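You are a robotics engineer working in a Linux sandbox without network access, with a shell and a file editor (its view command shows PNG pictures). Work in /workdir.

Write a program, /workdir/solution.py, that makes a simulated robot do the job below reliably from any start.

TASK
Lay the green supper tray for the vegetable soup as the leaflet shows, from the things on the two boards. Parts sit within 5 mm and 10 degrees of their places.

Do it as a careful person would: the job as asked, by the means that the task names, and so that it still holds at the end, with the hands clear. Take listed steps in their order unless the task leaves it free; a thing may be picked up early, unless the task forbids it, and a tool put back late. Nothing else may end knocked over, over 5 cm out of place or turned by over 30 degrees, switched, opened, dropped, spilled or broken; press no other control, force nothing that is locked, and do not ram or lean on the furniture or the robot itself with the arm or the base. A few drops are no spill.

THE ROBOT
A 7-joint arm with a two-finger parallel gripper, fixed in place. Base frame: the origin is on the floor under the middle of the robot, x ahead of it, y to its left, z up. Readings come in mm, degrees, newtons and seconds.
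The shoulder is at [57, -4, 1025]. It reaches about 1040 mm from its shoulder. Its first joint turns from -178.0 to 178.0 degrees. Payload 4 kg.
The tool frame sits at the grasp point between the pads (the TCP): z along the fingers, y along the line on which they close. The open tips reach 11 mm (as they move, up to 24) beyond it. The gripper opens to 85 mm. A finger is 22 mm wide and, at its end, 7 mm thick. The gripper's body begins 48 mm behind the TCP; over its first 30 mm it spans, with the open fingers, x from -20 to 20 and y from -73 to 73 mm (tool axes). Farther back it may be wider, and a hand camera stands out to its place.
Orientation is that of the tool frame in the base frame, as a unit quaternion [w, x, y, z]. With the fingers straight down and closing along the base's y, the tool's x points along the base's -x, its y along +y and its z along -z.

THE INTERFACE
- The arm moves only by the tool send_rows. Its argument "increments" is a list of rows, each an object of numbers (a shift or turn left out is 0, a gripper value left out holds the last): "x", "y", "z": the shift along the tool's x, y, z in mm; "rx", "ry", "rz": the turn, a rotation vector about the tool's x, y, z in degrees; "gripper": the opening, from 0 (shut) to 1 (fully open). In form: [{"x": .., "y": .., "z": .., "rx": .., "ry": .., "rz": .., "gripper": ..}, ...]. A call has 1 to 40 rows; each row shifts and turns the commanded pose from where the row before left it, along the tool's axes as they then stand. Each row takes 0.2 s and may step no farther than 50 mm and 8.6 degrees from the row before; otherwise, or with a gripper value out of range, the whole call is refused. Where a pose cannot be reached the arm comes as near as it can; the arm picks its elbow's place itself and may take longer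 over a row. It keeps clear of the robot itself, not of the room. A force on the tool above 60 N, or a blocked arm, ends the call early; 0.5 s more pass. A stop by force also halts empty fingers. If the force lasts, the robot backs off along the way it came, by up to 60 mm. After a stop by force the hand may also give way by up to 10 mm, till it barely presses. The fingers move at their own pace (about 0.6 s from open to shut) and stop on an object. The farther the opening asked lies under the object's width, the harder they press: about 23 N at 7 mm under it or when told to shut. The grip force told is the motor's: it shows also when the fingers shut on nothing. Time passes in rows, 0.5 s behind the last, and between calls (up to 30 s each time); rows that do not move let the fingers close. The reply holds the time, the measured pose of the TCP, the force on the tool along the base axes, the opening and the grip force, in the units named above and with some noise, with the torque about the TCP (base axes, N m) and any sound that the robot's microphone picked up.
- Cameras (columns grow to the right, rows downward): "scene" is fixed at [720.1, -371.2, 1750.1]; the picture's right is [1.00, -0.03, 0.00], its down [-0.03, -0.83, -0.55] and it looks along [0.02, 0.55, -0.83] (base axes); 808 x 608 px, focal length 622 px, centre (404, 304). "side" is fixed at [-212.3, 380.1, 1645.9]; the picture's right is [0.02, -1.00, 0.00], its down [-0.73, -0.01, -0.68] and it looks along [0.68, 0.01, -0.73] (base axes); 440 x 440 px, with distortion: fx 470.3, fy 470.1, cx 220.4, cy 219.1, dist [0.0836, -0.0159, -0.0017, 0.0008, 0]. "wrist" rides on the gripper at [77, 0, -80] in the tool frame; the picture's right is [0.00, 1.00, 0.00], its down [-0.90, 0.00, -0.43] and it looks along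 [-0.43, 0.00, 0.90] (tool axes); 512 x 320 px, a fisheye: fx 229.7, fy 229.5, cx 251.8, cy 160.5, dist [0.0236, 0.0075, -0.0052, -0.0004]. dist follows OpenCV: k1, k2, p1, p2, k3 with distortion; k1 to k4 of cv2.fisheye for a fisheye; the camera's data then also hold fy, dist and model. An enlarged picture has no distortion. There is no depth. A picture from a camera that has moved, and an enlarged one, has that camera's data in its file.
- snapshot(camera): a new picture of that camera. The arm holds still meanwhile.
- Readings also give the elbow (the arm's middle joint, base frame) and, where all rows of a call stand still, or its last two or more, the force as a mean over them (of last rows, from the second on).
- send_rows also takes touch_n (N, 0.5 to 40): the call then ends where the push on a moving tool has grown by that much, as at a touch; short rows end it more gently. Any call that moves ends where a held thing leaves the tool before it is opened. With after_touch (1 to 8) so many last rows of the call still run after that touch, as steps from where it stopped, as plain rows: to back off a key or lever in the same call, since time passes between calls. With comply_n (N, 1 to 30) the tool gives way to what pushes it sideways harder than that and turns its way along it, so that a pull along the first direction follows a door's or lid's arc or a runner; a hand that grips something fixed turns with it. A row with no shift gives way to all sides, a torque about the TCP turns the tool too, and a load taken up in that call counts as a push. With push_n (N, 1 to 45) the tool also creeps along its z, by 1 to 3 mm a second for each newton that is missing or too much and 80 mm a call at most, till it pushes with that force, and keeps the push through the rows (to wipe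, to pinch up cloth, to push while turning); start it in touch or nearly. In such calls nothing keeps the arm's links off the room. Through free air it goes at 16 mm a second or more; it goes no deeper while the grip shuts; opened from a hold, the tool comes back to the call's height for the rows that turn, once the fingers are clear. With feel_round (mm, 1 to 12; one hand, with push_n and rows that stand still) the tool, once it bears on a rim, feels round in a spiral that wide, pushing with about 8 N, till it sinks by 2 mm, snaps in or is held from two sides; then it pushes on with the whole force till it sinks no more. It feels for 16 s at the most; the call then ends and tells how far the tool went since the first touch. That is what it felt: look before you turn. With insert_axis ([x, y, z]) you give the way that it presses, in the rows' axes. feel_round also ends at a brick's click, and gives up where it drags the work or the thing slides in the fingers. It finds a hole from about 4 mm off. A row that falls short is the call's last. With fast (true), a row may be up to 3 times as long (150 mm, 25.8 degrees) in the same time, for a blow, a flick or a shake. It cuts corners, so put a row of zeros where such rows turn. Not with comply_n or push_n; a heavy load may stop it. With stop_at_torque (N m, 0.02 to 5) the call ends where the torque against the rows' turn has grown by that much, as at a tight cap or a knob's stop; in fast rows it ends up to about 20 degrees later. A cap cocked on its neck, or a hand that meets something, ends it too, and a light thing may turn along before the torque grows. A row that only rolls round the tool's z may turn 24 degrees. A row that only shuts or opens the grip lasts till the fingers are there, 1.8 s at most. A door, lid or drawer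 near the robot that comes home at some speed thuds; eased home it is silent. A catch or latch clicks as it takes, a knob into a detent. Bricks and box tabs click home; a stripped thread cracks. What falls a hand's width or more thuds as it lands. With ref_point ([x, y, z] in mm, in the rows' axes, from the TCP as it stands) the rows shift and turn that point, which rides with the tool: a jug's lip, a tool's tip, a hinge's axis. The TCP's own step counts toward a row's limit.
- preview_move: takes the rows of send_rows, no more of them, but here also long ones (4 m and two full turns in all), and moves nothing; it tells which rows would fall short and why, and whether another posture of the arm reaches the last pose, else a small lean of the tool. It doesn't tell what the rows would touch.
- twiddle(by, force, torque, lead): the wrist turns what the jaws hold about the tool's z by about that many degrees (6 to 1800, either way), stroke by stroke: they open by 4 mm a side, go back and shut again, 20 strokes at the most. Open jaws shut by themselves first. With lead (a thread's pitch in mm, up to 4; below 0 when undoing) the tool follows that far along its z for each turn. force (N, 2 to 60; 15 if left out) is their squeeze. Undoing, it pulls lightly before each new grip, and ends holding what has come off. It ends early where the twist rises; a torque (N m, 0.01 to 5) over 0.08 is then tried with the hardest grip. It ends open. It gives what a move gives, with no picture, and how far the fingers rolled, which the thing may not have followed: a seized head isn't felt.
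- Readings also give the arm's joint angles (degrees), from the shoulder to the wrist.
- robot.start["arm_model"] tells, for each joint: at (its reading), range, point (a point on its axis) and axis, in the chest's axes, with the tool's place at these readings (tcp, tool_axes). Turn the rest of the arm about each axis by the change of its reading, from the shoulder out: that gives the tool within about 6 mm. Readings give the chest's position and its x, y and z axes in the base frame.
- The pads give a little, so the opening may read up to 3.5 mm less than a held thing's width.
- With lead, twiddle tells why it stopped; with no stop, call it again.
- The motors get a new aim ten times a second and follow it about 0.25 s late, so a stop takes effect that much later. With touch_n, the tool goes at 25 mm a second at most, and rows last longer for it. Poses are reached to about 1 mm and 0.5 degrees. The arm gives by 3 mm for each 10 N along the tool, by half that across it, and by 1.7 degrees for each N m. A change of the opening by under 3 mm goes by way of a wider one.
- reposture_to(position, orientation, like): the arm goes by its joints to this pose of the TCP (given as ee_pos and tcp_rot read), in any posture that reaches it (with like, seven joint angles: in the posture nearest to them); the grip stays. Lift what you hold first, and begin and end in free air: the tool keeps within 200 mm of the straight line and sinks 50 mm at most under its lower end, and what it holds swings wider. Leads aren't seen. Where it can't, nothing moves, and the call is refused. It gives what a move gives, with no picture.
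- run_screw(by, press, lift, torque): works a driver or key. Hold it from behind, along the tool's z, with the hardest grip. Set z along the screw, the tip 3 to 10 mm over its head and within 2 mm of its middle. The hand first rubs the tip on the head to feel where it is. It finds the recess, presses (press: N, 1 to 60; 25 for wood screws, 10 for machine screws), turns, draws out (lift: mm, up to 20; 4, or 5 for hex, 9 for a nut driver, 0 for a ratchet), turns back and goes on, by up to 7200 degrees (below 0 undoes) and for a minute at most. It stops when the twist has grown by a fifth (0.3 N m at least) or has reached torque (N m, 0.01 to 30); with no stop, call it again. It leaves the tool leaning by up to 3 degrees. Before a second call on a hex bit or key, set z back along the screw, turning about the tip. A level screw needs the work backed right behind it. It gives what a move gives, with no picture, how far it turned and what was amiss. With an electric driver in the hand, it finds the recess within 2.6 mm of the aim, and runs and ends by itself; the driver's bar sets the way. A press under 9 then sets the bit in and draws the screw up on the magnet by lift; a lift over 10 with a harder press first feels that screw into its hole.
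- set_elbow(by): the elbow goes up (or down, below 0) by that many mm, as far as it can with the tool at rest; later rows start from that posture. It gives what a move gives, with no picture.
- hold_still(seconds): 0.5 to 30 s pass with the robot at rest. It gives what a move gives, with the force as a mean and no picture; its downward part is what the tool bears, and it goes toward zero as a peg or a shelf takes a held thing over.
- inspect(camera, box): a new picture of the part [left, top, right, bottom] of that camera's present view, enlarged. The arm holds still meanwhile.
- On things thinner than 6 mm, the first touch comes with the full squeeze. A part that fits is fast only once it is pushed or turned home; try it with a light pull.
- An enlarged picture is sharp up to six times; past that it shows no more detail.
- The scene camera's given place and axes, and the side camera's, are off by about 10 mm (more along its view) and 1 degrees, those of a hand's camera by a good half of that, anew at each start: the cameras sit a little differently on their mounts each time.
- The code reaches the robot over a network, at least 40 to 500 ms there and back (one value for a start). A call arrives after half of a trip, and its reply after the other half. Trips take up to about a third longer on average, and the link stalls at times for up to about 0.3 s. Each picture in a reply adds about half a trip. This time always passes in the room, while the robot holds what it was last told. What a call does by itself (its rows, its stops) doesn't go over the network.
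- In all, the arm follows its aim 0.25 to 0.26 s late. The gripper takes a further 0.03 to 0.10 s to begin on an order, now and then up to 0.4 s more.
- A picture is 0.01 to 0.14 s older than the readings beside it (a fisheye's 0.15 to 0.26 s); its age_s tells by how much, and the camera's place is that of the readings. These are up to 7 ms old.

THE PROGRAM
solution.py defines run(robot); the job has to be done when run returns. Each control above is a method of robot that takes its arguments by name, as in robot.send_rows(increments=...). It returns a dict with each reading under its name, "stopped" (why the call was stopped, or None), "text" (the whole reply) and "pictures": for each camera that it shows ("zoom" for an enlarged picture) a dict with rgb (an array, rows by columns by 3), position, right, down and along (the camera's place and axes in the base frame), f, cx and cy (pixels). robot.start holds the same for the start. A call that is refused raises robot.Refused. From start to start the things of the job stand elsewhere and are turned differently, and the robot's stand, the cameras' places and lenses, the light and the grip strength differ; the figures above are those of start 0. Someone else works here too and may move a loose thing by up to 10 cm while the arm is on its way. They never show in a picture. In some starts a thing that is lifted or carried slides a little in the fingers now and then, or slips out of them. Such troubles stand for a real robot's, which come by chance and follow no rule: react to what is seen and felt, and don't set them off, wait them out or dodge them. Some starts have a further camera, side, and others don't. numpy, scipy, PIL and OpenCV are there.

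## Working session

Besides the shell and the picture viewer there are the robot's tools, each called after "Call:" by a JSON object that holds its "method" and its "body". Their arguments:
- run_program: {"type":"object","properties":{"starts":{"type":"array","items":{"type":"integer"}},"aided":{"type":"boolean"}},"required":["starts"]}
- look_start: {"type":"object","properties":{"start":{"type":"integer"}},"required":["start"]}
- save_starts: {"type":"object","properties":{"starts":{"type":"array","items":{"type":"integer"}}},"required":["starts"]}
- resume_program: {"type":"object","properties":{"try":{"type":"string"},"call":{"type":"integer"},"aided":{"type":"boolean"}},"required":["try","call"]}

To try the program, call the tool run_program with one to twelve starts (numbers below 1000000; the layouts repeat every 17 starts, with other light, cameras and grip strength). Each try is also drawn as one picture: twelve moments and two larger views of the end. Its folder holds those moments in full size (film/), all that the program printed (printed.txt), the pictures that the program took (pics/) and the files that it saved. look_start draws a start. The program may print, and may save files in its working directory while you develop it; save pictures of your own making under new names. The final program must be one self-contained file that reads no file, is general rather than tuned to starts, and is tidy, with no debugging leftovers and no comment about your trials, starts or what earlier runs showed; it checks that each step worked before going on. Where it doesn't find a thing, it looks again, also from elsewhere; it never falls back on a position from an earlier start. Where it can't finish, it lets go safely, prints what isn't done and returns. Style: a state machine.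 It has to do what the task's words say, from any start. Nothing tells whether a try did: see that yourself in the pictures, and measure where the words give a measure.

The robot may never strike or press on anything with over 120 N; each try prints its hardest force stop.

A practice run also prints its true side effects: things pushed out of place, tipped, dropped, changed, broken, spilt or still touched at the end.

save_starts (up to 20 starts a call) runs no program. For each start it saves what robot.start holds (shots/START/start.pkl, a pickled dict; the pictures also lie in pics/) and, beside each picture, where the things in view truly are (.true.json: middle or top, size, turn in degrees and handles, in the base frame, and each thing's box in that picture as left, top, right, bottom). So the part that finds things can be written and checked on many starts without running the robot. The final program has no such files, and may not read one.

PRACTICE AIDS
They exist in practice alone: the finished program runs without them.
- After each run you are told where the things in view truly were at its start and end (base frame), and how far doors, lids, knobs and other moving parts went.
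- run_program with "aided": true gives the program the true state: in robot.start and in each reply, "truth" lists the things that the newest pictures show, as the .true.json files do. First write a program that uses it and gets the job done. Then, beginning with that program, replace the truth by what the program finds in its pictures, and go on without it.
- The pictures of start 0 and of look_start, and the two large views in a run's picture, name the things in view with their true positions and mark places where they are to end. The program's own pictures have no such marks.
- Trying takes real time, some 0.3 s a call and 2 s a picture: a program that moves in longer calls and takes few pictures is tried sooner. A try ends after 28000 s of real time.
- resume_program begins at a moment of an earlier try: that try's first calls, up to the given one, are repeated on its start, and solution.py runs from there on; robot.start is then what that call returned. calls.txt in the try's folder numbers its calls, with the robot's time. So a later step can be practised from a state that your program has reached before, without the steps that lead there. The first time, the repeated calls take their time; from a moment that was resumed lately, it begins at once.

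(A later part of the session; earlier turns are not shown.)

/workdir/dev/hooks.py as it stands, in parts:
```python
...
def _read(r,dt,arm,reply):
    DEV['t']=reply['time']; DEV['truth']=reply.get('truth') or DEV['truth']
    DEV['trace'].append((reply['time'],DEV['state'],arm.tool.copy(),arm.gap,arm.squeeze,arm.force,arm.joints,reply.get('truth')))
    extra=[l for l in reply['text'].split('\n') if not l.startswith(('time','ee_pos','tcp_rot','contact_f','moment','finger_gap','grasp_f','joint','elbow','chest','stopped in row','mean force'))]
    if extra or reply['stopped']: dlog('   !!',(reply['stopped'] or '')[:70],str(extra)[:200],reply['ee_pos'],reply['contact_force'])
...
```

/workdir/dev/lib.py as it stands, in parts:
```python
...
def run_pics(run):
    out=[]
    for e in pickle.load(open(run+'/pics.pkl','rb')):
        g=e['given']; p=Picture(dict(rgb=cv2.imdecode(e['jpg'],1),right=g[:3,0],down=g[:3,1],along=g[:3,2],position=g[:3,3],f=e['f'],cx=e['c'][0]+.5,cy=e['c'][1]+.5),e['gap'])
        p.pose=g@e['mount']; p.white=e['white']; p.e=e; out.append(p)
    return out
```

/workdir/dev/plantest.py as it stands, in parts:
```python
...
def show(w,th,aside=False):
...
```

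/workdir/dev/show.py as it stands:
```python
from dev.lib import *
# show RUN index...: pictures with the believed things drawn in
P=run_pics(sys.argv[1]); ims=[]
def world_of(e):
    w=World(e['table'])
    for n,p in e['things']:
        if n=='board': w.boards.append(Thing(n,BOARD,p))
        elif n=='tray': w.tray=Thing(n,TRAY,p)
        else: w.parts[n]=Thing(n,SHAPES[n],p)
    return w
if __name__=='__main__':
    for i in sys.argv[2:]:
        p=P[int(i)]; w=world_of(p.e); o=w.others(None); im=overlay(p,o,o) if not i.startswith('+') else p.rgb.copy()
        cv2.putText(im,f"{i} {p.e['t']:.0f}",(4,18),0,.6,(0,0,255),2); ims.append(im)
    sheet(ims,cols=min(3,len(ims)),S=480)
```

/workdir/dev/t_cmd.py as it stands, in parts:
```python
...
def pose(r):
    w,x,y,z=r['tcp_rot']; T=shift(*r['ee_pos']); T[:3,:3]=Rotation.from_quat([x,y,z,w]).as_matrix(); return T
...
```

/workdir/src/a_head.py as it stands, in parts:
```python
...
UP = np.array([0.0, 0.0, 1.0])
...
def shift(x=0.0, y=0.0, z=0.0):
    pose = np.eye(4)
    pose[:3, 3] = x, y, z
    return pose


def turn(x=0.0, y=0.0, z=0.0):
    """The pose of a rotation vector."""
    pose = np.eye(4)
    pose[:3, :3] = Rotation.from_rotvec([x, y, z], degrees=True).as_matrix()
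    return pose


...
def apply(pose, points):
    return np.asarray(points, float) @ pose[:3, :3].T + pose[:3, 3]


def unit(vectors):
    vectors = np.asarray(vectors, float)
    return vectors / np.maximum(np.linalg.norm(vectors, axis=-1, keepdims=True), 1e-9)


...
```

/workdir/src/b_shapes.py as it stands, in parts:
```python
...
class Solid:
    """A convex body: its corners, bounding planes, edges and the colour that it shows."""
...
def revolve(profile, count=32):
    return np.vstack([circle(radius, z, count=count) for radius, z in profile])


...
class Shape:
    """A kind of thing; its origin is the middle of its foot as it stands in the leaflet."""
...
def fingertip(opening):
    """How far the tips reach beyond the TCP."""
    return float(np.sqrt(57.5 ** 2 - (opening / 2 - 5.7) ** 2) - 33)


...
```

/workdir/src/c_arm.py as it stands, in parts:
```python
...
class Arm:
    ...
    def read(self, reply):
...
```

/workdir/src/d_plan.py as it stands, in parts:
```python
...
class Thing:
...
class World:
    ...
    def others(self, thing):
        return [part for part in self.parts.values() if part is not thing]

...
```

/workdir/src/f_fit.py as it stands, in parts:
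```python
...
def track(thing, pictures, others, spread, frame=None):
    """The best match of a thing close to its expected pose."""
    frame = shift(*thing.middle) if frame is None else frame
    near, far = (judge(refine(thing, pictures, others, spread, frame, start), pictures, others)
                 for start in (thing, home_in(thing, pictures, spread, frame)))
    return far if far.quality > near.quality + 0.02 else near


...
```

View /workdir/pics/a.png

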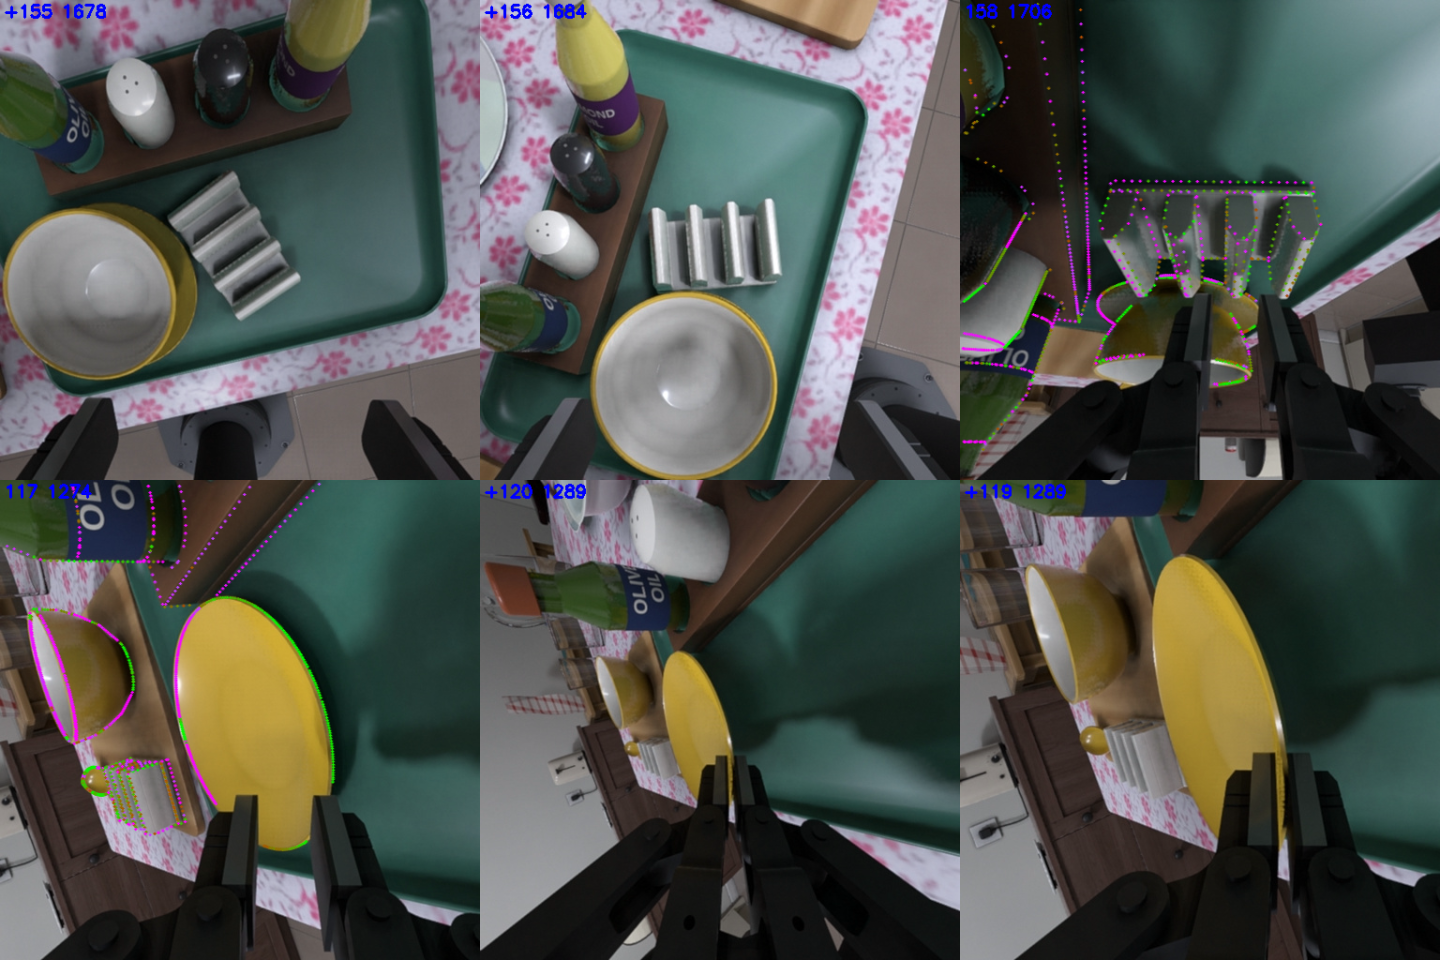

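```bash
cd /workdir; cat > dev/t_saucer.py <<'EOF'
from dev.show import *
np.set_printoptions(suppress=True,precision=2,linewidth=160)
data=[]
for run in ['runs/016_start10','runs/016_start11','runs/017_start12','runs/017_start13','runs/017_start14','runs/018_start15']:
    for i,p in enumerate(run_pics(run)):
        if p.e['state'] in('saucer reach','saucer grip','saucer carry','saucer check','saucer look') and p.focal>330:
            t=[q for q in p.e['truth'] if q['name']=='yellow saucer']
            if t: data.append((p,t[0],world_of(p.e)))
print(len(data))
for name,prof in dict(old=[(31,0),(46.7,8),(60.9,17.6)],a=[(31,0),(46.7,8),(60.9,17.2),(60.9,18.4),(60.3,19.3),(59.2,19.7)],b=[(31,0),(46.7,8),(60.7,17),(60.9,18.2),(60.5,19.3),(59.6,20),(58.5,20.2)],c=[(31,0),(46.7,8),(60.5,16.4),(60.9,17.6),(60.5,18.6),(59.7,19.2),(58.5,19.4)]).items():
    S=Shape('saucer',[Solid(revolve(prof,64),'yellow')],0); R={}
    for p,t,w in data:
        old=w.parts['saucer']; th=Thing('saucer',S,old.pose); others=w.others(old); st=p.e['state'][7:]; tool=p.e['tool']
        if st in('grip','carry'):
            pads=tool@shift(z=fingertip(4)-8); pads=pads@turn(y=np.degrees(np.arctan2(-pads[2,0],-pads[2,2]))); m=track(th,[p],others,np.array([1,.4,7,1.5,4,1.5]),pads)
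        else:
            if t['tilt']: continue
            th.pose=shift(*t['centre'][:2],old.pose[2,3]); m=track(th,[p],others,th.sliding)
        e=apply(m.thing.pose,(0,0,10))-t['centre']; o=unit((tool[:3,3]-t['centre'])*[1,1,0])
        R.setdefault(st,[]).append([m.edges,e@o,e@np.cross(UP,o),e[2],m.thing.lean-t['tilt']])
    print(name)
    for st,r in R.items(): print('  ',st,len(r),np.mean(r,0),np.std(r,0))
EOF
python -m dev.t_saucer
```

```text
Traceback (most recent call last):
  File "/workdir/dev/t_saucer.py", line 1, in <module>
    from dev.show import *
  File "/workdir/dev/show.py", line 3, in <module>
    P=run_pics(sys.argv[1]); ims=[]
               ~~~~~~~~^^^
IndexError: list index out of range
```

```bash
cd /workdir; for r in runs/01[678]*; do [ -f $r/log.txt ] && awk -v r=$r '/ carry gap/{c=1;who=$2" "$3} / set_down gap| put_back| SETBACK/{c=0} c&&/track (tray|cruet block|saucer|toast rack)/&&index($0,"track "substr(who,1,6))==0{print substr(r,10),who,"|",$3,$4,$5,$6,$7, substr($0,index($0,"moved"),10)}' $r/log.txt; done | sed 's/ at / /' | column -c 200
```

```text
bash: column: command not found
```

```bash
cd /workdir; python - <<'EOF'
s=open('dev/show.py').read().replace("P=run_pics(sys.argv[1]); ims=[]\n","").replace("if __name__=='__main__':\n","if __name__=='__main__':\n    P=run_pics(sys.argv[1]); ims=[]\n"); open('dev/show.py','w').write(s)
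EOF
python -m dev.t_saucer;  for r in runs/01[678]*; do [ -f $r/log.txt ] && awk -v r=$r '/ carry gap/{c=1;who=$2" "$3} / set_down gap| put_back| SETBACK/{c=0} c&&/track (tray|cruet block|saucer|toast rack)/&&index($0,"track "substr(who,1,6))==0{print substr(r,15),substr(who,1,6),"|",$3,substr($0,index($0,"n1 ")+3,13), substr($0,index($0,"moved")+5,5)}' $r/log.txt; done | paste - - - | expand -t 50
```

```text
55
old
   look 5 [ 0.83  0.17 -0.14  0.42  0.  ] [0.05 0.47 0.24 0.31 0.  ]
   reach 10 [ 0.76 -0.3  -0.37 -0.11  0.  ] [0.13 1.95 0.45 0.69 0.  ]
   grip 11 [ 0.89  0.73  0.05  0.6  -0.28] [0.05 0.97 0.58 0.74 0.3 ]
   carry 10 [ 0.87  0.91  0.04  1.13 -0.36] [0.04 1.05 0.47 0.77 0.35]
   check 18 [ 0.9   0.11 -0.19 -0.42  0.  ] [0.06 0.57 0.68 0.31 0.  ]
a
   look 5 [ 0.8   0.16 -0.13  0.42  0.  ] [0.06 0.47 0.24 0.31 0.  ]
   reach 10 [ 0.66  1.2  -0.38 -0.11  0.  ] [0.08 1.55 0.46 0.69 0.  ]
   grip 11 [ 0.77 -0.19 -0.09 -0.97  0.28] [0.03 0.74 0.51 0.64 0.32]
   carry 10 [ 0.76 -0.41 -0.1  -0.7   0.16] [0.02 1.2  0.46 0.78 0.32]
   check 18 [ 0.88  0.35 -0.19 -0.42  0.  ] [0.04 0.6  0.68 0.31 0.  ]
b
   look 5 [ 0.79  0.15 -0.14  0.42  0.  ] [0.08 0.47 0.23 0.31 0.  ]
   reach 10 [ 0.63  1.91 -0.33 -0.11  0.  ] [0.1  2.06 0.53 0.69 0.  ]
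   grip 11 [ 0.83 -0.38 -0.22 -1.28  0.49] [0.03 0.77 0.51 0.64 0.34]
   carry 10 [ 0.82 -0.39 -0.2  -0.89  0.37] [0.02 1.16 0.53 0.81 0.32]
   check 18 [ 0.93  0.43 -0.19 -0.42  0.  ] [0.03 0.62 0.68 0.31 0.  ]
c
   look 5 [ 0.83  0.17 -0.14  0.42  0.  ] [0.05 0.47 0.24 0.31 0.  ]
   reach 10 [ 0.73  0.29 -0.54 -0.11  0.  ] [0.11 1.49 0.38 0.69 0.  ]
   grip 11 [ 0.83  0.53 -0.17 -0.18  0.38] [0.04 0.79 0.56 0.68 0.29]
   carry 10 [ 0.81  0.74 -0.12  0.37  0.32] [0.02 1.01 0.46 0.75 0.32]
   check 18 [ 0.91  0.16 -0.19 -0.42  0.  ] [0.05 0.57 0.68 0.31 0.  ]
10 saucer | tray 0.95/0.80/0.2  0.9               10 saucer | tray 0.00/0.00/0.0  0.2               10 toast  | tray 0.97/0.88/0.3  0.4 
10 near t | toast 0.64/0.49/0.2  0.6              10 spoon  | tray 0.97/0.64/0.4  0.3               11 saucer | tray 0.96/0.78/0.2  0.6 
11 toast  | tray 0.98/0.90/0.3  0.1               11 near t | toast 0.69/0.39/0.2  0.5              11 spoon  | tray 0.95/0.80/0.4  0.4 
9 pepper | cruet 0.54/0.44/0.6  1.2               9 pepper | cruet 0.56/0.48/0.6  1.0               9 saucer | tray 0.87/0.76/0.2  2.9 
9 saucer | tray 0.00/0.00/0.0  2.4                9 saucer | tray 0.00/0.00/0.0  2.2                9 bowl c | saucer 0.94/0.62/0.5  2.0 
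9 toast  | tray 0.95/0.90/0.3  0.7                9 far to | toast 0.49/0.60/0.6  0.4               9 near t | toast 0.47/0.44/0.2  0.7 
9 spoon  | tray 0.94/0.78/0.4  0.6                12 saucer | tray 0.94/0.76/0.2  0.6               12 toast  | tray 0.95/0.89/0.3  0.4 
12 spoon  | tray 0.95/0.72/0.4  0.2               13 cruet  | tray 0.97/0.89/0.2  0.4               13 saucer | tray 0.92/0.74/0.2  1.0 
13 toast  | tray 0.92/0.85/0.3  0.6               13 near t | toast 0.61/0.41/0.2  0.4              13 spoon  | tray 0.98/0.67/0.3  0.6 
14 saucer | tray 0.97/0.79/0.2  0.1               14 toast  | tray 0.98/0.87/0.2  0.5               14 near t | toast 0.73/0.24/0.1  0.7 
14 spoon  | tray 0.98/0.70/0.2  0.2               15 salt p | cruet 0.85/0.60/0.7  1.1              15 saucer | tray 0.00/0.00/0.0  2.4 
15 saucer | tray 0.82/0.63/0.1  11.4              15 saucer | tray 0.00/0.00/0.0  2.7               
```

```bash
cd /workdir; for r in runs/01[3-8]*; do [ -f $r/log.txt ] && grep -B4 "left the tool" $r/log.txt | grep "route\|left the tool\|grip gap\|set_down gap" | sed 's/  */ /g; s/stopped in//; s/the commanded pose is//' | cut -c1-190 | sed "s|^|${r:5} |"; done; grep -h -i "left the tool" runs/0{09,10}*/printed.txt | cut -c1-200 | head
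```

```text
013_start2  726.5 far toast grip gap 21.3 sq 0.0 
013_start2  736.7 !!  row 29: the held thing left the tool;  [] [685.7, 152.7, 873.8] [-0.1, -0.1, 0.8]
013_start2 1007.1 near toast grip gap 20.9 sq 0.1 
013_start2 1016.2 !!  row 24: the held thing left the tool;  ['heard: thud'] [683.7, 50.4, 905.0] [1.0, 0.9, -0.2]
014_start5  168.4 cruet block grip gap 65.7 sq 0.1 
014_start5  172.6 !!  row 6: the held thing left the tool;  [] [787.0, 152.9, 801.2] [0.5, -0.6, 0.0]
015_start8  168.3 route [(800, 144, 77), (770, 171, 94), (739, 199, 86), (709, 227, 35), (679, 255, 35), (648, 283, 35), (618, 310, 35), (587, 338, 35)] 0.4s
015_start8  172.4 !!  row 8: the held thing left the tool;  [] [777.9, 163.0, 847.6] [0.4, -0.6, 0.1]
016_start10  172.4 route [(788, 115, 37), (762, 146, 38), (736, 177, 86), (710, 208, 68), (684, 239, 36), (658, 270, 36), (632, 301, 36), (606, 332, 36)] 0.5s
016_start10  176.9 !!  row 9: the held thing left the tool;  [] [772.6, 137.9, 819.6] [0.5, 0.5, -0.7]
   !! 431.1 stopped in row 7: the held thing left the tool; the commanded pose is now the measured one ['mean force: [-0.04, 0.07, 0.29]']
   !! 295.9 stopped in row 8: the held thing left the tool; the commanded pose is now the measured one []
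   !! 409.2 stopped in row 18: the held thing left the tool; the commanded pose is now the measured one [] [476.2, 325.1, 853.0]
   !! 57.3 stopped in row 7: the held thing left the tool; the commanded pose is now the measured one [] [809.8, 108.0, 803.3]
   !! 461.8 stopped in row 7: the held thing left the tool; the commanded pose is now the measured one [] [268.5, 488.1, 797.7]
```

```bash
cd /workdir; ls; wc -l src/*.py; ls runs | tail -20
```

```text
dev
pics
runs
shots
solution.py
src
start0
   86 src/a_head.py
  213 src/b_shapes.py
  145 src/c_arm.py
  419 src/d_plan.py
  191 src/e_picture.py
  256 src/f_fit.py
  244 src/g_watch.py
  347 src/h_job.py
 1901 total
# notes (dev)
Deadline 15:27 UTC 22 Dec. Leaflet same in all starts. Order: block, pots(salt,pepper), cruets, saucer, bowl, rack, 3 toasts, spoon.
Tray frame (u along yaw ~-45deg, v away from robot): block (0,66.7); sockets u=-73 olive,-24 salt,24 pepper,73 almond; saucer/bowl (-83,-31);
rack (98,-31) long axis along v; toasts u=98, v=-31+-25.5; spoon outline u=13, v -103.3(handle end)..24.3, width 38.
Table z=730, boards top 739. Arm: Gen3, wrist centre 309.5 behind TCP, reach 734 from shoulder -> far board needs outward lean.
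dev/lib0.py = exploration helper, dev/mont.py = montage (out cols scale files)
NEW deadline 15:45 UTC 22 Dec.
Pixel convention: subtract 0.5 from cx,cy. wrist inspect -> 512x512 pinhole, same axes, off-centre cx,cy. Arm settles ~1 s after a move: add still rows before pictures.
snapshot/inspect replies hold no readings. Commanded pose persists between calls (track it); never command unreachable poses.
Mount calibration from cloth patches (dev/cam.py calibrate) residual .15mm; start0 mount = [-.85,-.65,-9.1,.11,.14,-.12]
Geometry: block 200x54x26 sockets d38.5 (u=+-73) d33.5 (+-24) depth~20.5; rack base 90x54x6, 4 fins 11.7 wide pitch 25.5, chamfer from z24 to ridge 3 wide at z31;
toast 96x11x58 (sides +-45.5, +-47.5 at z45, top arc), ribs on board 62x8x14; cruet r18 z0-70, r9 z91-102, cap r10.6 z102-116, label z31-59; pot r15.5 z0-50, r12.5 z58, top 61;
bowl r52 z54 foot r24; saucer r61 z20; spoon lies bowl-up, handle end down on board.
011_start28
011_start29
011_start30
011_start31
011_start32
012_start1
013_start2
014_start2
014_start3
014_start5
015_start7
015_start8
016_start10
016_start11
016_start9
017_start12
017_start13
017_start14
018_start15
018_start17
```

```bash
cd /workdir; cat src/a_head.py src/b_shapes.py src/c_arm.py
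```

```text
"""Lays the green supper tray as the leaflet "Soup place setting" shows.

Every thing is a known shape whose pose is fitted to pictures of the hand camera.
A state machine (class Job) takes the leaflet's steps in order; for each part it
looks, plans a grasp, picks, carries, looks again, sets down and checks the result.
Lengths are in mm, angles in degrees, poses are 4 x 4 matrices in the base frame.
"""
from collections import Counter
from dataclasses import dataclass, field, replace
from functools import cached_property, lru_cache
from itertools import compress, product

import cv2
import numpy as np
from scipy.optimize import least_squares
from scipy.spatial import ConvexHull
from scipy.spatial.transform import Rotation

UP = np.array([0.0, 0.0, 1.0])


# ---------------------------------------------------------------- poses

def shift(x=0.0, y=0.0, z=0.0):
    pose = np.eye(4)
    pose[:3, 3] = x, y, z
    return pose


def turn(x=0.0, y=0.0, z=0.0):
    """The pose of a rotation vector."""
    pose = np.eye(4)
    pose[:3, :3] = Rotation.from_rotvec([x, y, z], degrees=True).as_matrix()
    return pose


def inverse(pose):
    return np.linalg.inv(pose)


def apply(pose, points):
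    return np.asarray(points, float) @ pose[:3, :3].T + pose[:3, 3]


def unit(vectors):
    vectors = np.asarray(vectors, float)
    return vectors / np.maximum(np.linalg.norm(vectors, axis=-1, keepdims=True), 1e-9)


def wrap(angle, period=360.0):
    return (angle + period / 2) % period - period / 2


def bearing(vector):
    return float(np.degrees(np.arctan2(vector[1], vector[0])))


def yaw(pose):
    return bearing(pose[:3, 0])


def angle_between(a, b):
    return float(np.degrees(np.arccos(np.clip(unit(a) @ unit(b), -1, 1))))


def rotation_vector(pose):
    return Rotation.from_matrix(pose[:3, :3]).as_rotvec(degrees=True)


def swing(a, b):
    """The shortest turn that takes direction a to direction b."""
    return turn(*(unit(np.cross(a, b)) * angle_between(a, b)))


def distance(a, b):
    return float(np.linalg.norm(a[:3, 3] - b[:3, 3]))


def grid(*axes):
    return np.stack(np.meshgrid(*axes, indexing='ij'), -1).reshape(-1, len(axes)).astype(float)


def downward(heading, pitch=0.0, roll=0.0):
    """Fingers down with the camera towards heading; pitch points them towards the camera's side."""
    return turn(z=heading) @ turn(x=180) @ turn(y=pitch) @ turn(x=roll)


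# ---------------------------------------------------------------- shapes

class Solid:
    """A convex body: its corners, bounding planes, edges and the colour that it shows."""

    def __init__(self, corners, colour=None, top_colour=None):
        hull = ConvexHull(corners)
        self.colour, self.top_colour = colour, top_colour or colour
        self.corners = hull.points[hull.vertices]
        self.planes = np.unique(hull.equations.round(4), axis=0)
        self.triangles = hull.points[hull.simplices]
        self.normals = hull.equations[:, :3]
        edges = [(*np.delete(hull.simplices[face], k), face, other)
                 for face, others in enumerate(hull.neighbors) for k, other in enumerate(others)
                 if face < other and self.normals[face] @ self.normals[other] < 0.99999]
        edges = np.array(edges)
        self.edges = hull.points[edges[:, :2]]
        self.edge_normals = self.normals[edges[:, 2:]]
        self.creased = np.einsum('ij,ij->i', *self.edge_normals.transpose(1, 0, 2)) < 0.85

    def holds(self, point, grown):
        return (self.planes[:, :3] @ point + self.planes[:, 3]).max() < grown

    def span(self, origins, directions, grown=0.0):
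        """Where lines enter and leave the body; they miss it where the entry lies past the exit."""
        slope = directions @ self.planes[:, :3].T
        slope = np.where(np.abs(slope) < 1e-7, 1e-7, slope)
        at = (grown - origins @ self.planes[:, :3].T - self.planes[:, 3]) / slope
        return np.where(slope < 0, at, -np.inf).max(-1), np.where(slope > 0, at, np.inf).min(-1)

    def seen_edges(self, eye):
        """The edges that make its outline from there, and its creases on that side."""
        facing = np.einsum('eij,ej->ei', self.edge_normals, eye - self.edges[:, 0]) > 0
        return self.edges[(facing[:, 0] != facing[:, 1]) | (facing[:, 0] & self.creased)]

    def surface(self, spacing):
        """Points spread evenly over the faces, with their normals."""
        a, b, c = self.triangles.transpose(1, 0, 2)
        areas = np.cumsum(np.linalg.norm(np.cross(b - a, c - a), axis=1) / 2)
        k = np.arange(max(8, int(areas[-1] / spacing ** 2))) + 0.5
        face = np.searchsorted(areas, k / len(k) * areas[-1])
        s, t = np.sqrt(k * 0.7549 % 1)[:, None], (k * 0.5698 % 1)[:, None]
        return a[face] * (1 - s) + s * (b[face] * (1 - t) + c[face] * t), self.normals[face]


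def box(xs, ys, zs):
    return [(x, y, z) for x in xs for y in ys for z in zs]


def circle(radius, z, x=0.0, count=40):
    a = np.arange(count) * 2 * np.pi / count
    return np.column_stack([x + radius * np.cos(a), radius * np.sin(a), np.full(count, float(z))])


def revolve(profile, count=32):
    return np.vstack([circle(radius, z, count=count) for radius, z in profile])


def rounded(length, width, radius, z):
    """The outline of a rectangle with round corners."""
    a = np.radians([quarter * 90 + step for quarter in range(4) for step in range(0, 91, 15)])
    sx, sy = np.repeat([1, -1, -1, 1], 7), np.repeat([1, 1, -1, -1], 7)
    return np.column_stack([sx * (length / 2 - radius) + radius * np.cos(a),
                            sy * (width / 2 - radius) + radius * np.sin(a), np.full(28, float(z))])


def mirrored(half):
    """A closed outline from its half at y >= 0."""
    half = np.array(half, float)
    return np.vstack([half, (half * [1, -1, 1])[-2:0:-1]])


# How things may rest besides upright, as rotation vectors; from each a grasp leads to an earlier one.
FALLEN = {'pot': [(0, 90, 0)], 'cruet': [(0, 90, 0)], 'toast': [(0, 87.5, 0), (90, 0, 0)],
          'rack': [(0, 90, 0), (90, 0, 0), (180, 0, 0)]}


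@dataclass(eq=False)
class Shape:
    """A kind of thing; its origin is the middle of its foot as it stands in the leaflet."""
    kind: str
    solids: list
    symmetry: float                              # the turn that leaves it the same; 0 if round
    lines: list = field(default_factory=list)    # closed lines to be seen on it, besides its edges
    outlined: bool = True                        # whether its solids' edges are to be seen

    def __post_init__(self):
        self.corners = np.vstack([solid.corners for solid in self.solids])
        self.hull = Solid(self.corners)
        self.height = self.corners[:, 2].max()
        self.middle = np.array([0, 0, self.height / 2])
        self.radius = np.linalg.norm(self.corners - self.middle, axis=1).max()
        self.points = np.vstack([self.corners] + [solid.surface(7)[0] for solid in self.solids])
        self.twists = [turn(z=spin) for spin in range(0, 360, self.symmetry or 15)]
        self.rests = [shift()] + [self.resting(turn(*way)) for way in FALLEN.get(self.kind, [])]

    def resting(self, turned):
        """Its pose when it rests, turned so, with its middle over the origin."""
        pose = turned @ shift(*-self.middle)
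        return shift(z=-apply(pose, self.corners)[:, 2].min()) @ pose


def pot_shape(colour):
    return Shape('pot', [Solid(revolve([(14.5, 0), (15.5, 1), (15.5, 50), (12.5, 58.5), (1, 61)]), colour)], 0)


def cruet_shape(oil, label, cap):
    return Shape('cruet', [Solid(revolve([(17, 0), (18, 1), (18, 33)])),
                           Solid(revolve([(18.1, 33), (18.1, 60.3)]), label),
                           Solid(revolve([(18, 60.3), (18, 70.5), (9, 91.3)]), oil),
                           Solid(revolve([(8.8, 91.3), (8.8, 102)], 20)),
                           Solid(revolve([(10.8, 102), (10.8, 115), (9.8, 116)]), cap)], 0)


def rack_shape():
    fin = [(-6, 6), (6, 6), (-6, 23.7), (6, 23.7), (-1.7, 31), (1.7, 31)]
    fins = [Solid([(k * SLOT_PITCH + x, y, z) for x, z in fin for y in (-26.1, 26.1)], 'steel')
            for k in (-1.5, -0.5, 0.5, 1.5)]
    return Shape('rack', [Solid(box((-45, 45), (-26.8, 26.8), (0, 6)), 'steel')] + fins, 180)


def toast_shape():
    half = [(45.5, 0), (47.5, 45), (43, 51), (37, 55), (20, 57.3), (0, 58)]
    return Shape('toast', [Solid([(side * x, y, z) for x, z in half for side in (-1, 1)
                                  for y in (-5.4, 5.4)], 'toast')], 180)


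def spoon_shape():
    rim = mirrored([(-63.5, 0, 28), (-61.5, 6, 26.5), (-57, 11.5, 24), (-49, 16.5, 20), (-39, 18.6, 16),
                    (-29, 17.6, 12.5), (-19, 14.6, 10), (-9, 11, 8), (1, 8.5, 7), (13, 7, 6.5), (30, 6.5, 6),
                    (48, 6.8, 5), (57, 6.6, 4), (61.5, 4.2, 3), (63.3, 0, 2.5)])
    keel = np.array([(-52, 0, 12), (-35, 0, 3), (-14, 0, 0), (1, 0, 1), (13, 0, 2), (57, 0, 0)])
    whole = np.vstack([rim, keel])
    return Shape('spoon', [Solid(whole[(whole[:, 0] >= a) & (whole[:, 0] <= b)], 'yellow')
                           for a, b in ((-70, -9), (-9, 13), (13, 70))], 360, [rim], outlined=False)


SOCKETS = {'olive oil cruet': (-73, 19.25), 'salt pot': (-24, 16.75),
           'pepper pot': (24, 16.75), 'almond oil cruet': (73, 19.25)}   # place along the block, radius
SOCKET_FLOOR, BLOCK_TOP = 5.5, 26.0
SLOT_PITCH, SLOT_FLOOR = 25.5, 6.0
SAUCER_FLOOR = 4.5
TRAY_FLOOR, BOARD_TOP = 3.2, 9.0
TRAY_WALL = ((-8.5, -3.7, -2.2, 0.0, 0.5), (TRAY_FLOOR, 9.6, 16, 16, 0))   # height by distance from the rim

TRAY = Shape('tray', [Solid(np.vstack([rounded(306, 201, 18, 0), rounded(320, 215, 25, 14.7)]), 'green')], 180)
BOARD = Shape('board', [Solid(np.vstack([rounded(280, 215, 12, z) for z in (0, BOARD_TOP)]), 'beech')], 180)
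BLOCK = Shape('block', [Solid(box((-100, 100), (-27, 27), (0, BLOCK_TOP)), 'walnut')], 180,
              [circle(radius, BLOCK_TOP, x) for x, radius in SOCKETS.values()])
SAUCER = Shape('saucer', [Solid(revolve([(31, 0), (46.7, 8), (60.9, 17.6)], 64), 'yellow')], 0)
BOWL = Shape('bowl', [Solid(revolve([(24, 0), (38, 13), (45.5, 26), (50.2, 38), (52, 54)], 56), 'yellow', 'cream')], 0,
             [circle(49.4, 53.8, count=56)])
TOAST = toast_shape()
RIBS = Shape('ribs', [Solid(box((-31, 31), (-14.5, 14.5), (0, 14)))], 180)    # that hold a toast up on the board

# The parts, the plainest to see first.
SHAPES = {'cruet block': BLOCK, 'bowl': BOWL, 'saucer': SAUCER, 'toast rack': rack_shape(),
          'olive oil cruet': cruet_shape('olive', 'navy', 'red'),
          'almond oil cruet': cruet_shape('almond', 'purple', 'white'),
          'far toast': TOAST, 'middle toast': TOAST, 'near toast': TOAST,
          'pepper pot': pot_shape('black'), 'salt pot': pot_shape('white'), 'spoon': spoon_shape()}

# The leaflet, in the order of its steps: what each part stands on, and its pose there.
# The tray's x runs to the diner's right, its y away from the diner.
LEAFLET = {
    'cruet block': ('tray', shift(0, 66.5, TRAY_FLOOR)),
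    **{name: ('cruet block', shift(SOCKETS[name][0], 0, SOCKET_FLOOR))
       for name in ('salt pot', 'pepper pot', 'olive oil cruet', 'almond oil cruet')},
    'saucer': ('tray', shift(-82.8, -31, TRAY_FLOOR)),
    'bowl': ('saucer', shift(0, 0, SAUCER_FLOOR)),
    'toast rack': ('tray', shift(97.8, -31, TRAY_FLOOR) @ turn(z=90)),
    **{name: ('toast rack', shift(k * SLOT_PITCH, 0, SLOT_FLOOR) @ turn(z=-90))
       for name, k in (('far toast', 1), ('middle toast', 0), ('near toast', -1))},
    'spoon': ('tray', shift(13, -39, TRAY_FLOOR) @ turn(z=-90)),
}


# ---------------------------------------------------------------- the hand

CAMERA_IN_TOOL = np.array([[0, -0.9035, -0.4286, 77], [1, 0, 0, 0], [0, -0.4286, 0.9035, -80], [0, 0, 0, 1]])
FULL_OPENING, PAD_HALF_WIDTH = 85.0, 11.0


def fingertip(opening):
    """How far the tips reach beyond the TCP."""
    return float(np.sqrt(57.5 ** 2 - (opening / 2 - 5.7) ** 2) - 33)


@lru_cache(maxsize=None)
def hand_shape(opening):
    """The gripper and its cameras in the tool frame, at an opening in whole mm."""
    y, z = opening / 2, fingertip(opening)
    crank = np.interp(opening, (0, 45, 85), (57, 62, 62.5)), np.interp(opening, (0, 45, 85), (-65, -77, -89))

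    def link(half_width, *joints):
        return [(x, jy + 7 * np.cos(a), jz + 7 * np.sin(a)) for x in (-half_width, half_width)
                for jy, jz in joints for a in np.arange(8) * np.pi / 4]

    finger = [box((-11, 11), (y, y + 7), (z - 37.5, z)),
              box((-7.5, 7.5), (y + 7, y + 13.5), (z - 40, z - 6.5)),
              link(13.5, (y + 7.5, z - 44), (y + 26, z - 50), crank),
              link(13.5, (y + 7.5, z - 44), (13, -78)),
              link(19.5, (0.7 * y + 9, 0.7 * z - 54), (13, -78)),
              link(8, (31, -84), crank)]
    body = [box((-12, 12), (-16, 16), (-50,)) + box((-15, 15), (-42, 42), (-84, -103)),
            revolve([(38, -103), (38, -150), (46, -152), (46, -260)], 12),
            box((-55, -32), (-16, 16), (-121, -84)),
            box((37, 77), (-50, 50), (-169, -139)),
            apply(shift(81, 0, -101) @ turn(y=-25), box((-48, 14), (-14, 14), (-14, 14)))]
    parts = [np.array(part) * [1, side, 1] for part in finger for side in (-1, 1)] + body
    return Shape('hand', [Solid(part) for part in parts], 180)


# ---------------------------------------------------------------- the arm

SHOULDER = np.array([60.0, 0.0, 1025.0])
UPPER_ARM, FOREARM, WRIST_TO_TCP = 420.8, 314.4, 309.5
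ROW_TIME, MAX_ROWS = 0.2, 40


def hand_angles(tool):
    """The hand's heading, counted on from the arm's own bearing, and its lean as a rotation vector."""
    lean = swing(-UP, tool[:3, 2])
    arm = bearing(apply(tool, (0, 0, -WRIST_TO_TCP)) - SHOULDER)
    return arm + wrap(yaw(lean.T @ tool) - arm), rotation_vector(lean), arm


def between(a, b, shares):
    """Poses on the straight way from a to b; the hand never turns through the wrist's end stop."""
    (heading_a, lean_a, _), (heading_b, lean_b, _) = hand_angles(a), hand_angles(b)
    return [shift(*(a[:3, 3] * (1 - s) + b[:3, 3] * s)) @ turn(*(lean_a * (1 - s) + lean_b * s))
            @ downward(heading_a * (1 - s) + heading_b * s) for s in shares]


def reach_margin(tool):
    """How far a pose is from the arm's limits, in mm or degrees; below 0 it is out of reach."""
    wrist = apply(tool, (0, 0, -WRIST_TO_TCP)) - SHOULDER
    span = np.linalg.norm(wrist)
    if not 300 < span < 722:
        return min(span - 300, 722 - span)
    drop = np.degrees(np.arccos((FOREARM ** 2 + span ** 2 - UPPER_ARM ** 2) / (2 * FOREARM * span)))
    forearm = apply(turn(*(unit(np.cross(UP, wrist)) * drop)), wrist)
    heading, _, arm = hand_angles(tool)
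    return min(722 - span, 2 * (110 - angle_between(forearm, tool[:3, 2])), 150 - abs(heading - arm))


def eased(leg, speed):
    """Row poses along a list of poses, that begin and end gently; speed is the top speed."""
    times = np.cumsum([0] + [max(distance(a, b) / speed, np.linalg.norm(rotation_vector(inverse(a) @ b)) / 36)
                             for a, b in zip(leg, leg[1:])])
    if times[-1] < 1e-4:
        return []
    count = int(np.ceil(1.6 * times[-1] / ROW_TIME)) + 1
    wanted = times[-1] * (1 - np.cos(np.pi * np.arange(1, count) / count)) / 2
    marks = np.interp(wanted, times, np.arange(len(leg)))
    return [between(leg[int(mark)], leg[int(mark) + 1], [mark % 1])[0] for mark in marks] + [leg[-1]]


def rows_through(start, poses):
    rows = []
    for pose in poses:
        step = inverse(start) @ pose
        values = np.round([*step[:3, 3], *rotation_vector(step)], 4).tolist()
        rows.append(dict(zip(('x', 'y', 'z', 'rx', 'ry', 'rz'), values)))
        start = pose
    return rows


class Setback(Exception):
    """A step has not worked."""


class Arm:
    """Moves the tool to poses in the base frame and keeps the newest readings."""

    def __init__(self, robot):
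        self.robot = robot
        self.read(robot.start)
        self.aim = self.tool.copy()

    def read(self, reply):
        w, x, y, z = reply['tcp_rot']
        self.tool = shift(*reply['ee_pos'])
        self.tool[:3, :3] = Rotation.from_quat([x, y, z, w]).as_matrix()
        self.gap = reply['finger_gap']
        self.squeeze = reply['grasp_force']
        self.force = np.array(reply['contact_force'])
        self.joints = reply['joint angles']
        self.stopped = reply['stopped'] or ('the arm fell short' if 'out of reach' in reply['text'] else None)

    def send(self, poses, openings=None, **options):
        """One row to each pose. Tells whether all rows ran."""
        for first in range(0, len(poses), MAX_ROWS):
            part = poses[first:first + MAX_ROWS]
            rows = rows_through(self.aim, part)
            for row, opening in zip(rows, [] if openings is None else openings[first:]):
                row['gripper'] = float(np.clip(opening / FULL_OPENING, 0, 1))
            self.read(self.robot.send_rows(increments=rows, **options))
            self.aim = part[-1]
            if self.stopped or distance(self.aim, self.tool) > 12:
                self.aim = self.tool.copy()
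                return False
        return True

    def follow(self, legs, speed):
        """Along each leg, a list of poses, and to rest."""
        return self.send([pose for leg in legs for pose in eased(leg, speed)] + [legs[-1][-1]] * 2)

    def move(self, *goals, speed=220.0):
        """Straight from goal to goal, through free air."""
        return self.follow([between(a, b, np.linspace(0, 1, 9)) for a, b in zip([self.aim, *goals], goals)], speed)

    def travel(self, legs, speed=220.0):
        if not self.follow(legs, speed):
            raise Setback(self.stopped or 'the arm fell short')

    def settle(self, goal):
        """Takes out what a move has left between the measured pose and the goal, sideways above all."""
        for _ in range(3):
            off = (goal[:3, 3] - self.tool[:3, 3]) * [1, 1, 0.4]
            if np.linalg.norm(off) < 0.6 and np.linalg.norm(rotation_vector(inverse(goal) @ self.tool)) < 0.6:
                break
            self.aim = self.tool.copy()
            self.travel([[self.aim, goal]], speed=80)
        self.aim = self.tool.copy()

    def feel(self, goal, step, force):
        """Straight to the goal in short rows. Tells whether it got there untouched."""
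        count = max(1, int(np.ceil(distance(self.aim, goal) / step)))
        return self.send(between(self.aim, goal, np.arange(1, count + 1) / count), touch_n=force)

    def open_to(self, opening):
        return self.send([self.aim], [opening])

    def can_follow(self, goals):
        """Whether the arm, from its present posture, reaches all along the way through the goals."""
        poses = [self.aim]
        for goal in goals:
            count = 1 + int(abs(hand_angles(goal)[0] - hand_angles(poses[-1])[0]) // 45)
            poses += between(poses[-1], goal, np.arange(1, count + 1) / count)
        return 'would fall short' not in self.robot.preview_move(increments=rows_through(self.aim, poses[1:]))['text']

    def reposture(self, goal):
        """Goes to a high pose by the joints, with the elbow up and the wrist unwound; else by the straight way."""
        heading, _, arm = hand_angles(goal)
        x, y, z, w = Rotation.from_matrix(goal[:3, :3]).as_quat().tolist()
        try:
            self.read(self.robot.reposture_to(position=goal[:3, 3].tolist(), orientation=[w, x, y, z],
                                              like=[arm, 25, 0, 85, 0, 55, heading - arm]))
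            self.aim = self.tool.copy()
        except self.robot.Refused:
            self.move(goal)

    @property
    def askew(self):
        """Whether the elbow has drifted far to one side, or the wrist is bent backwards."""
        return abs(self.joints[2]) > 40 or abs(self.joints[4]) > 90 or self.joints[5] < 0
```

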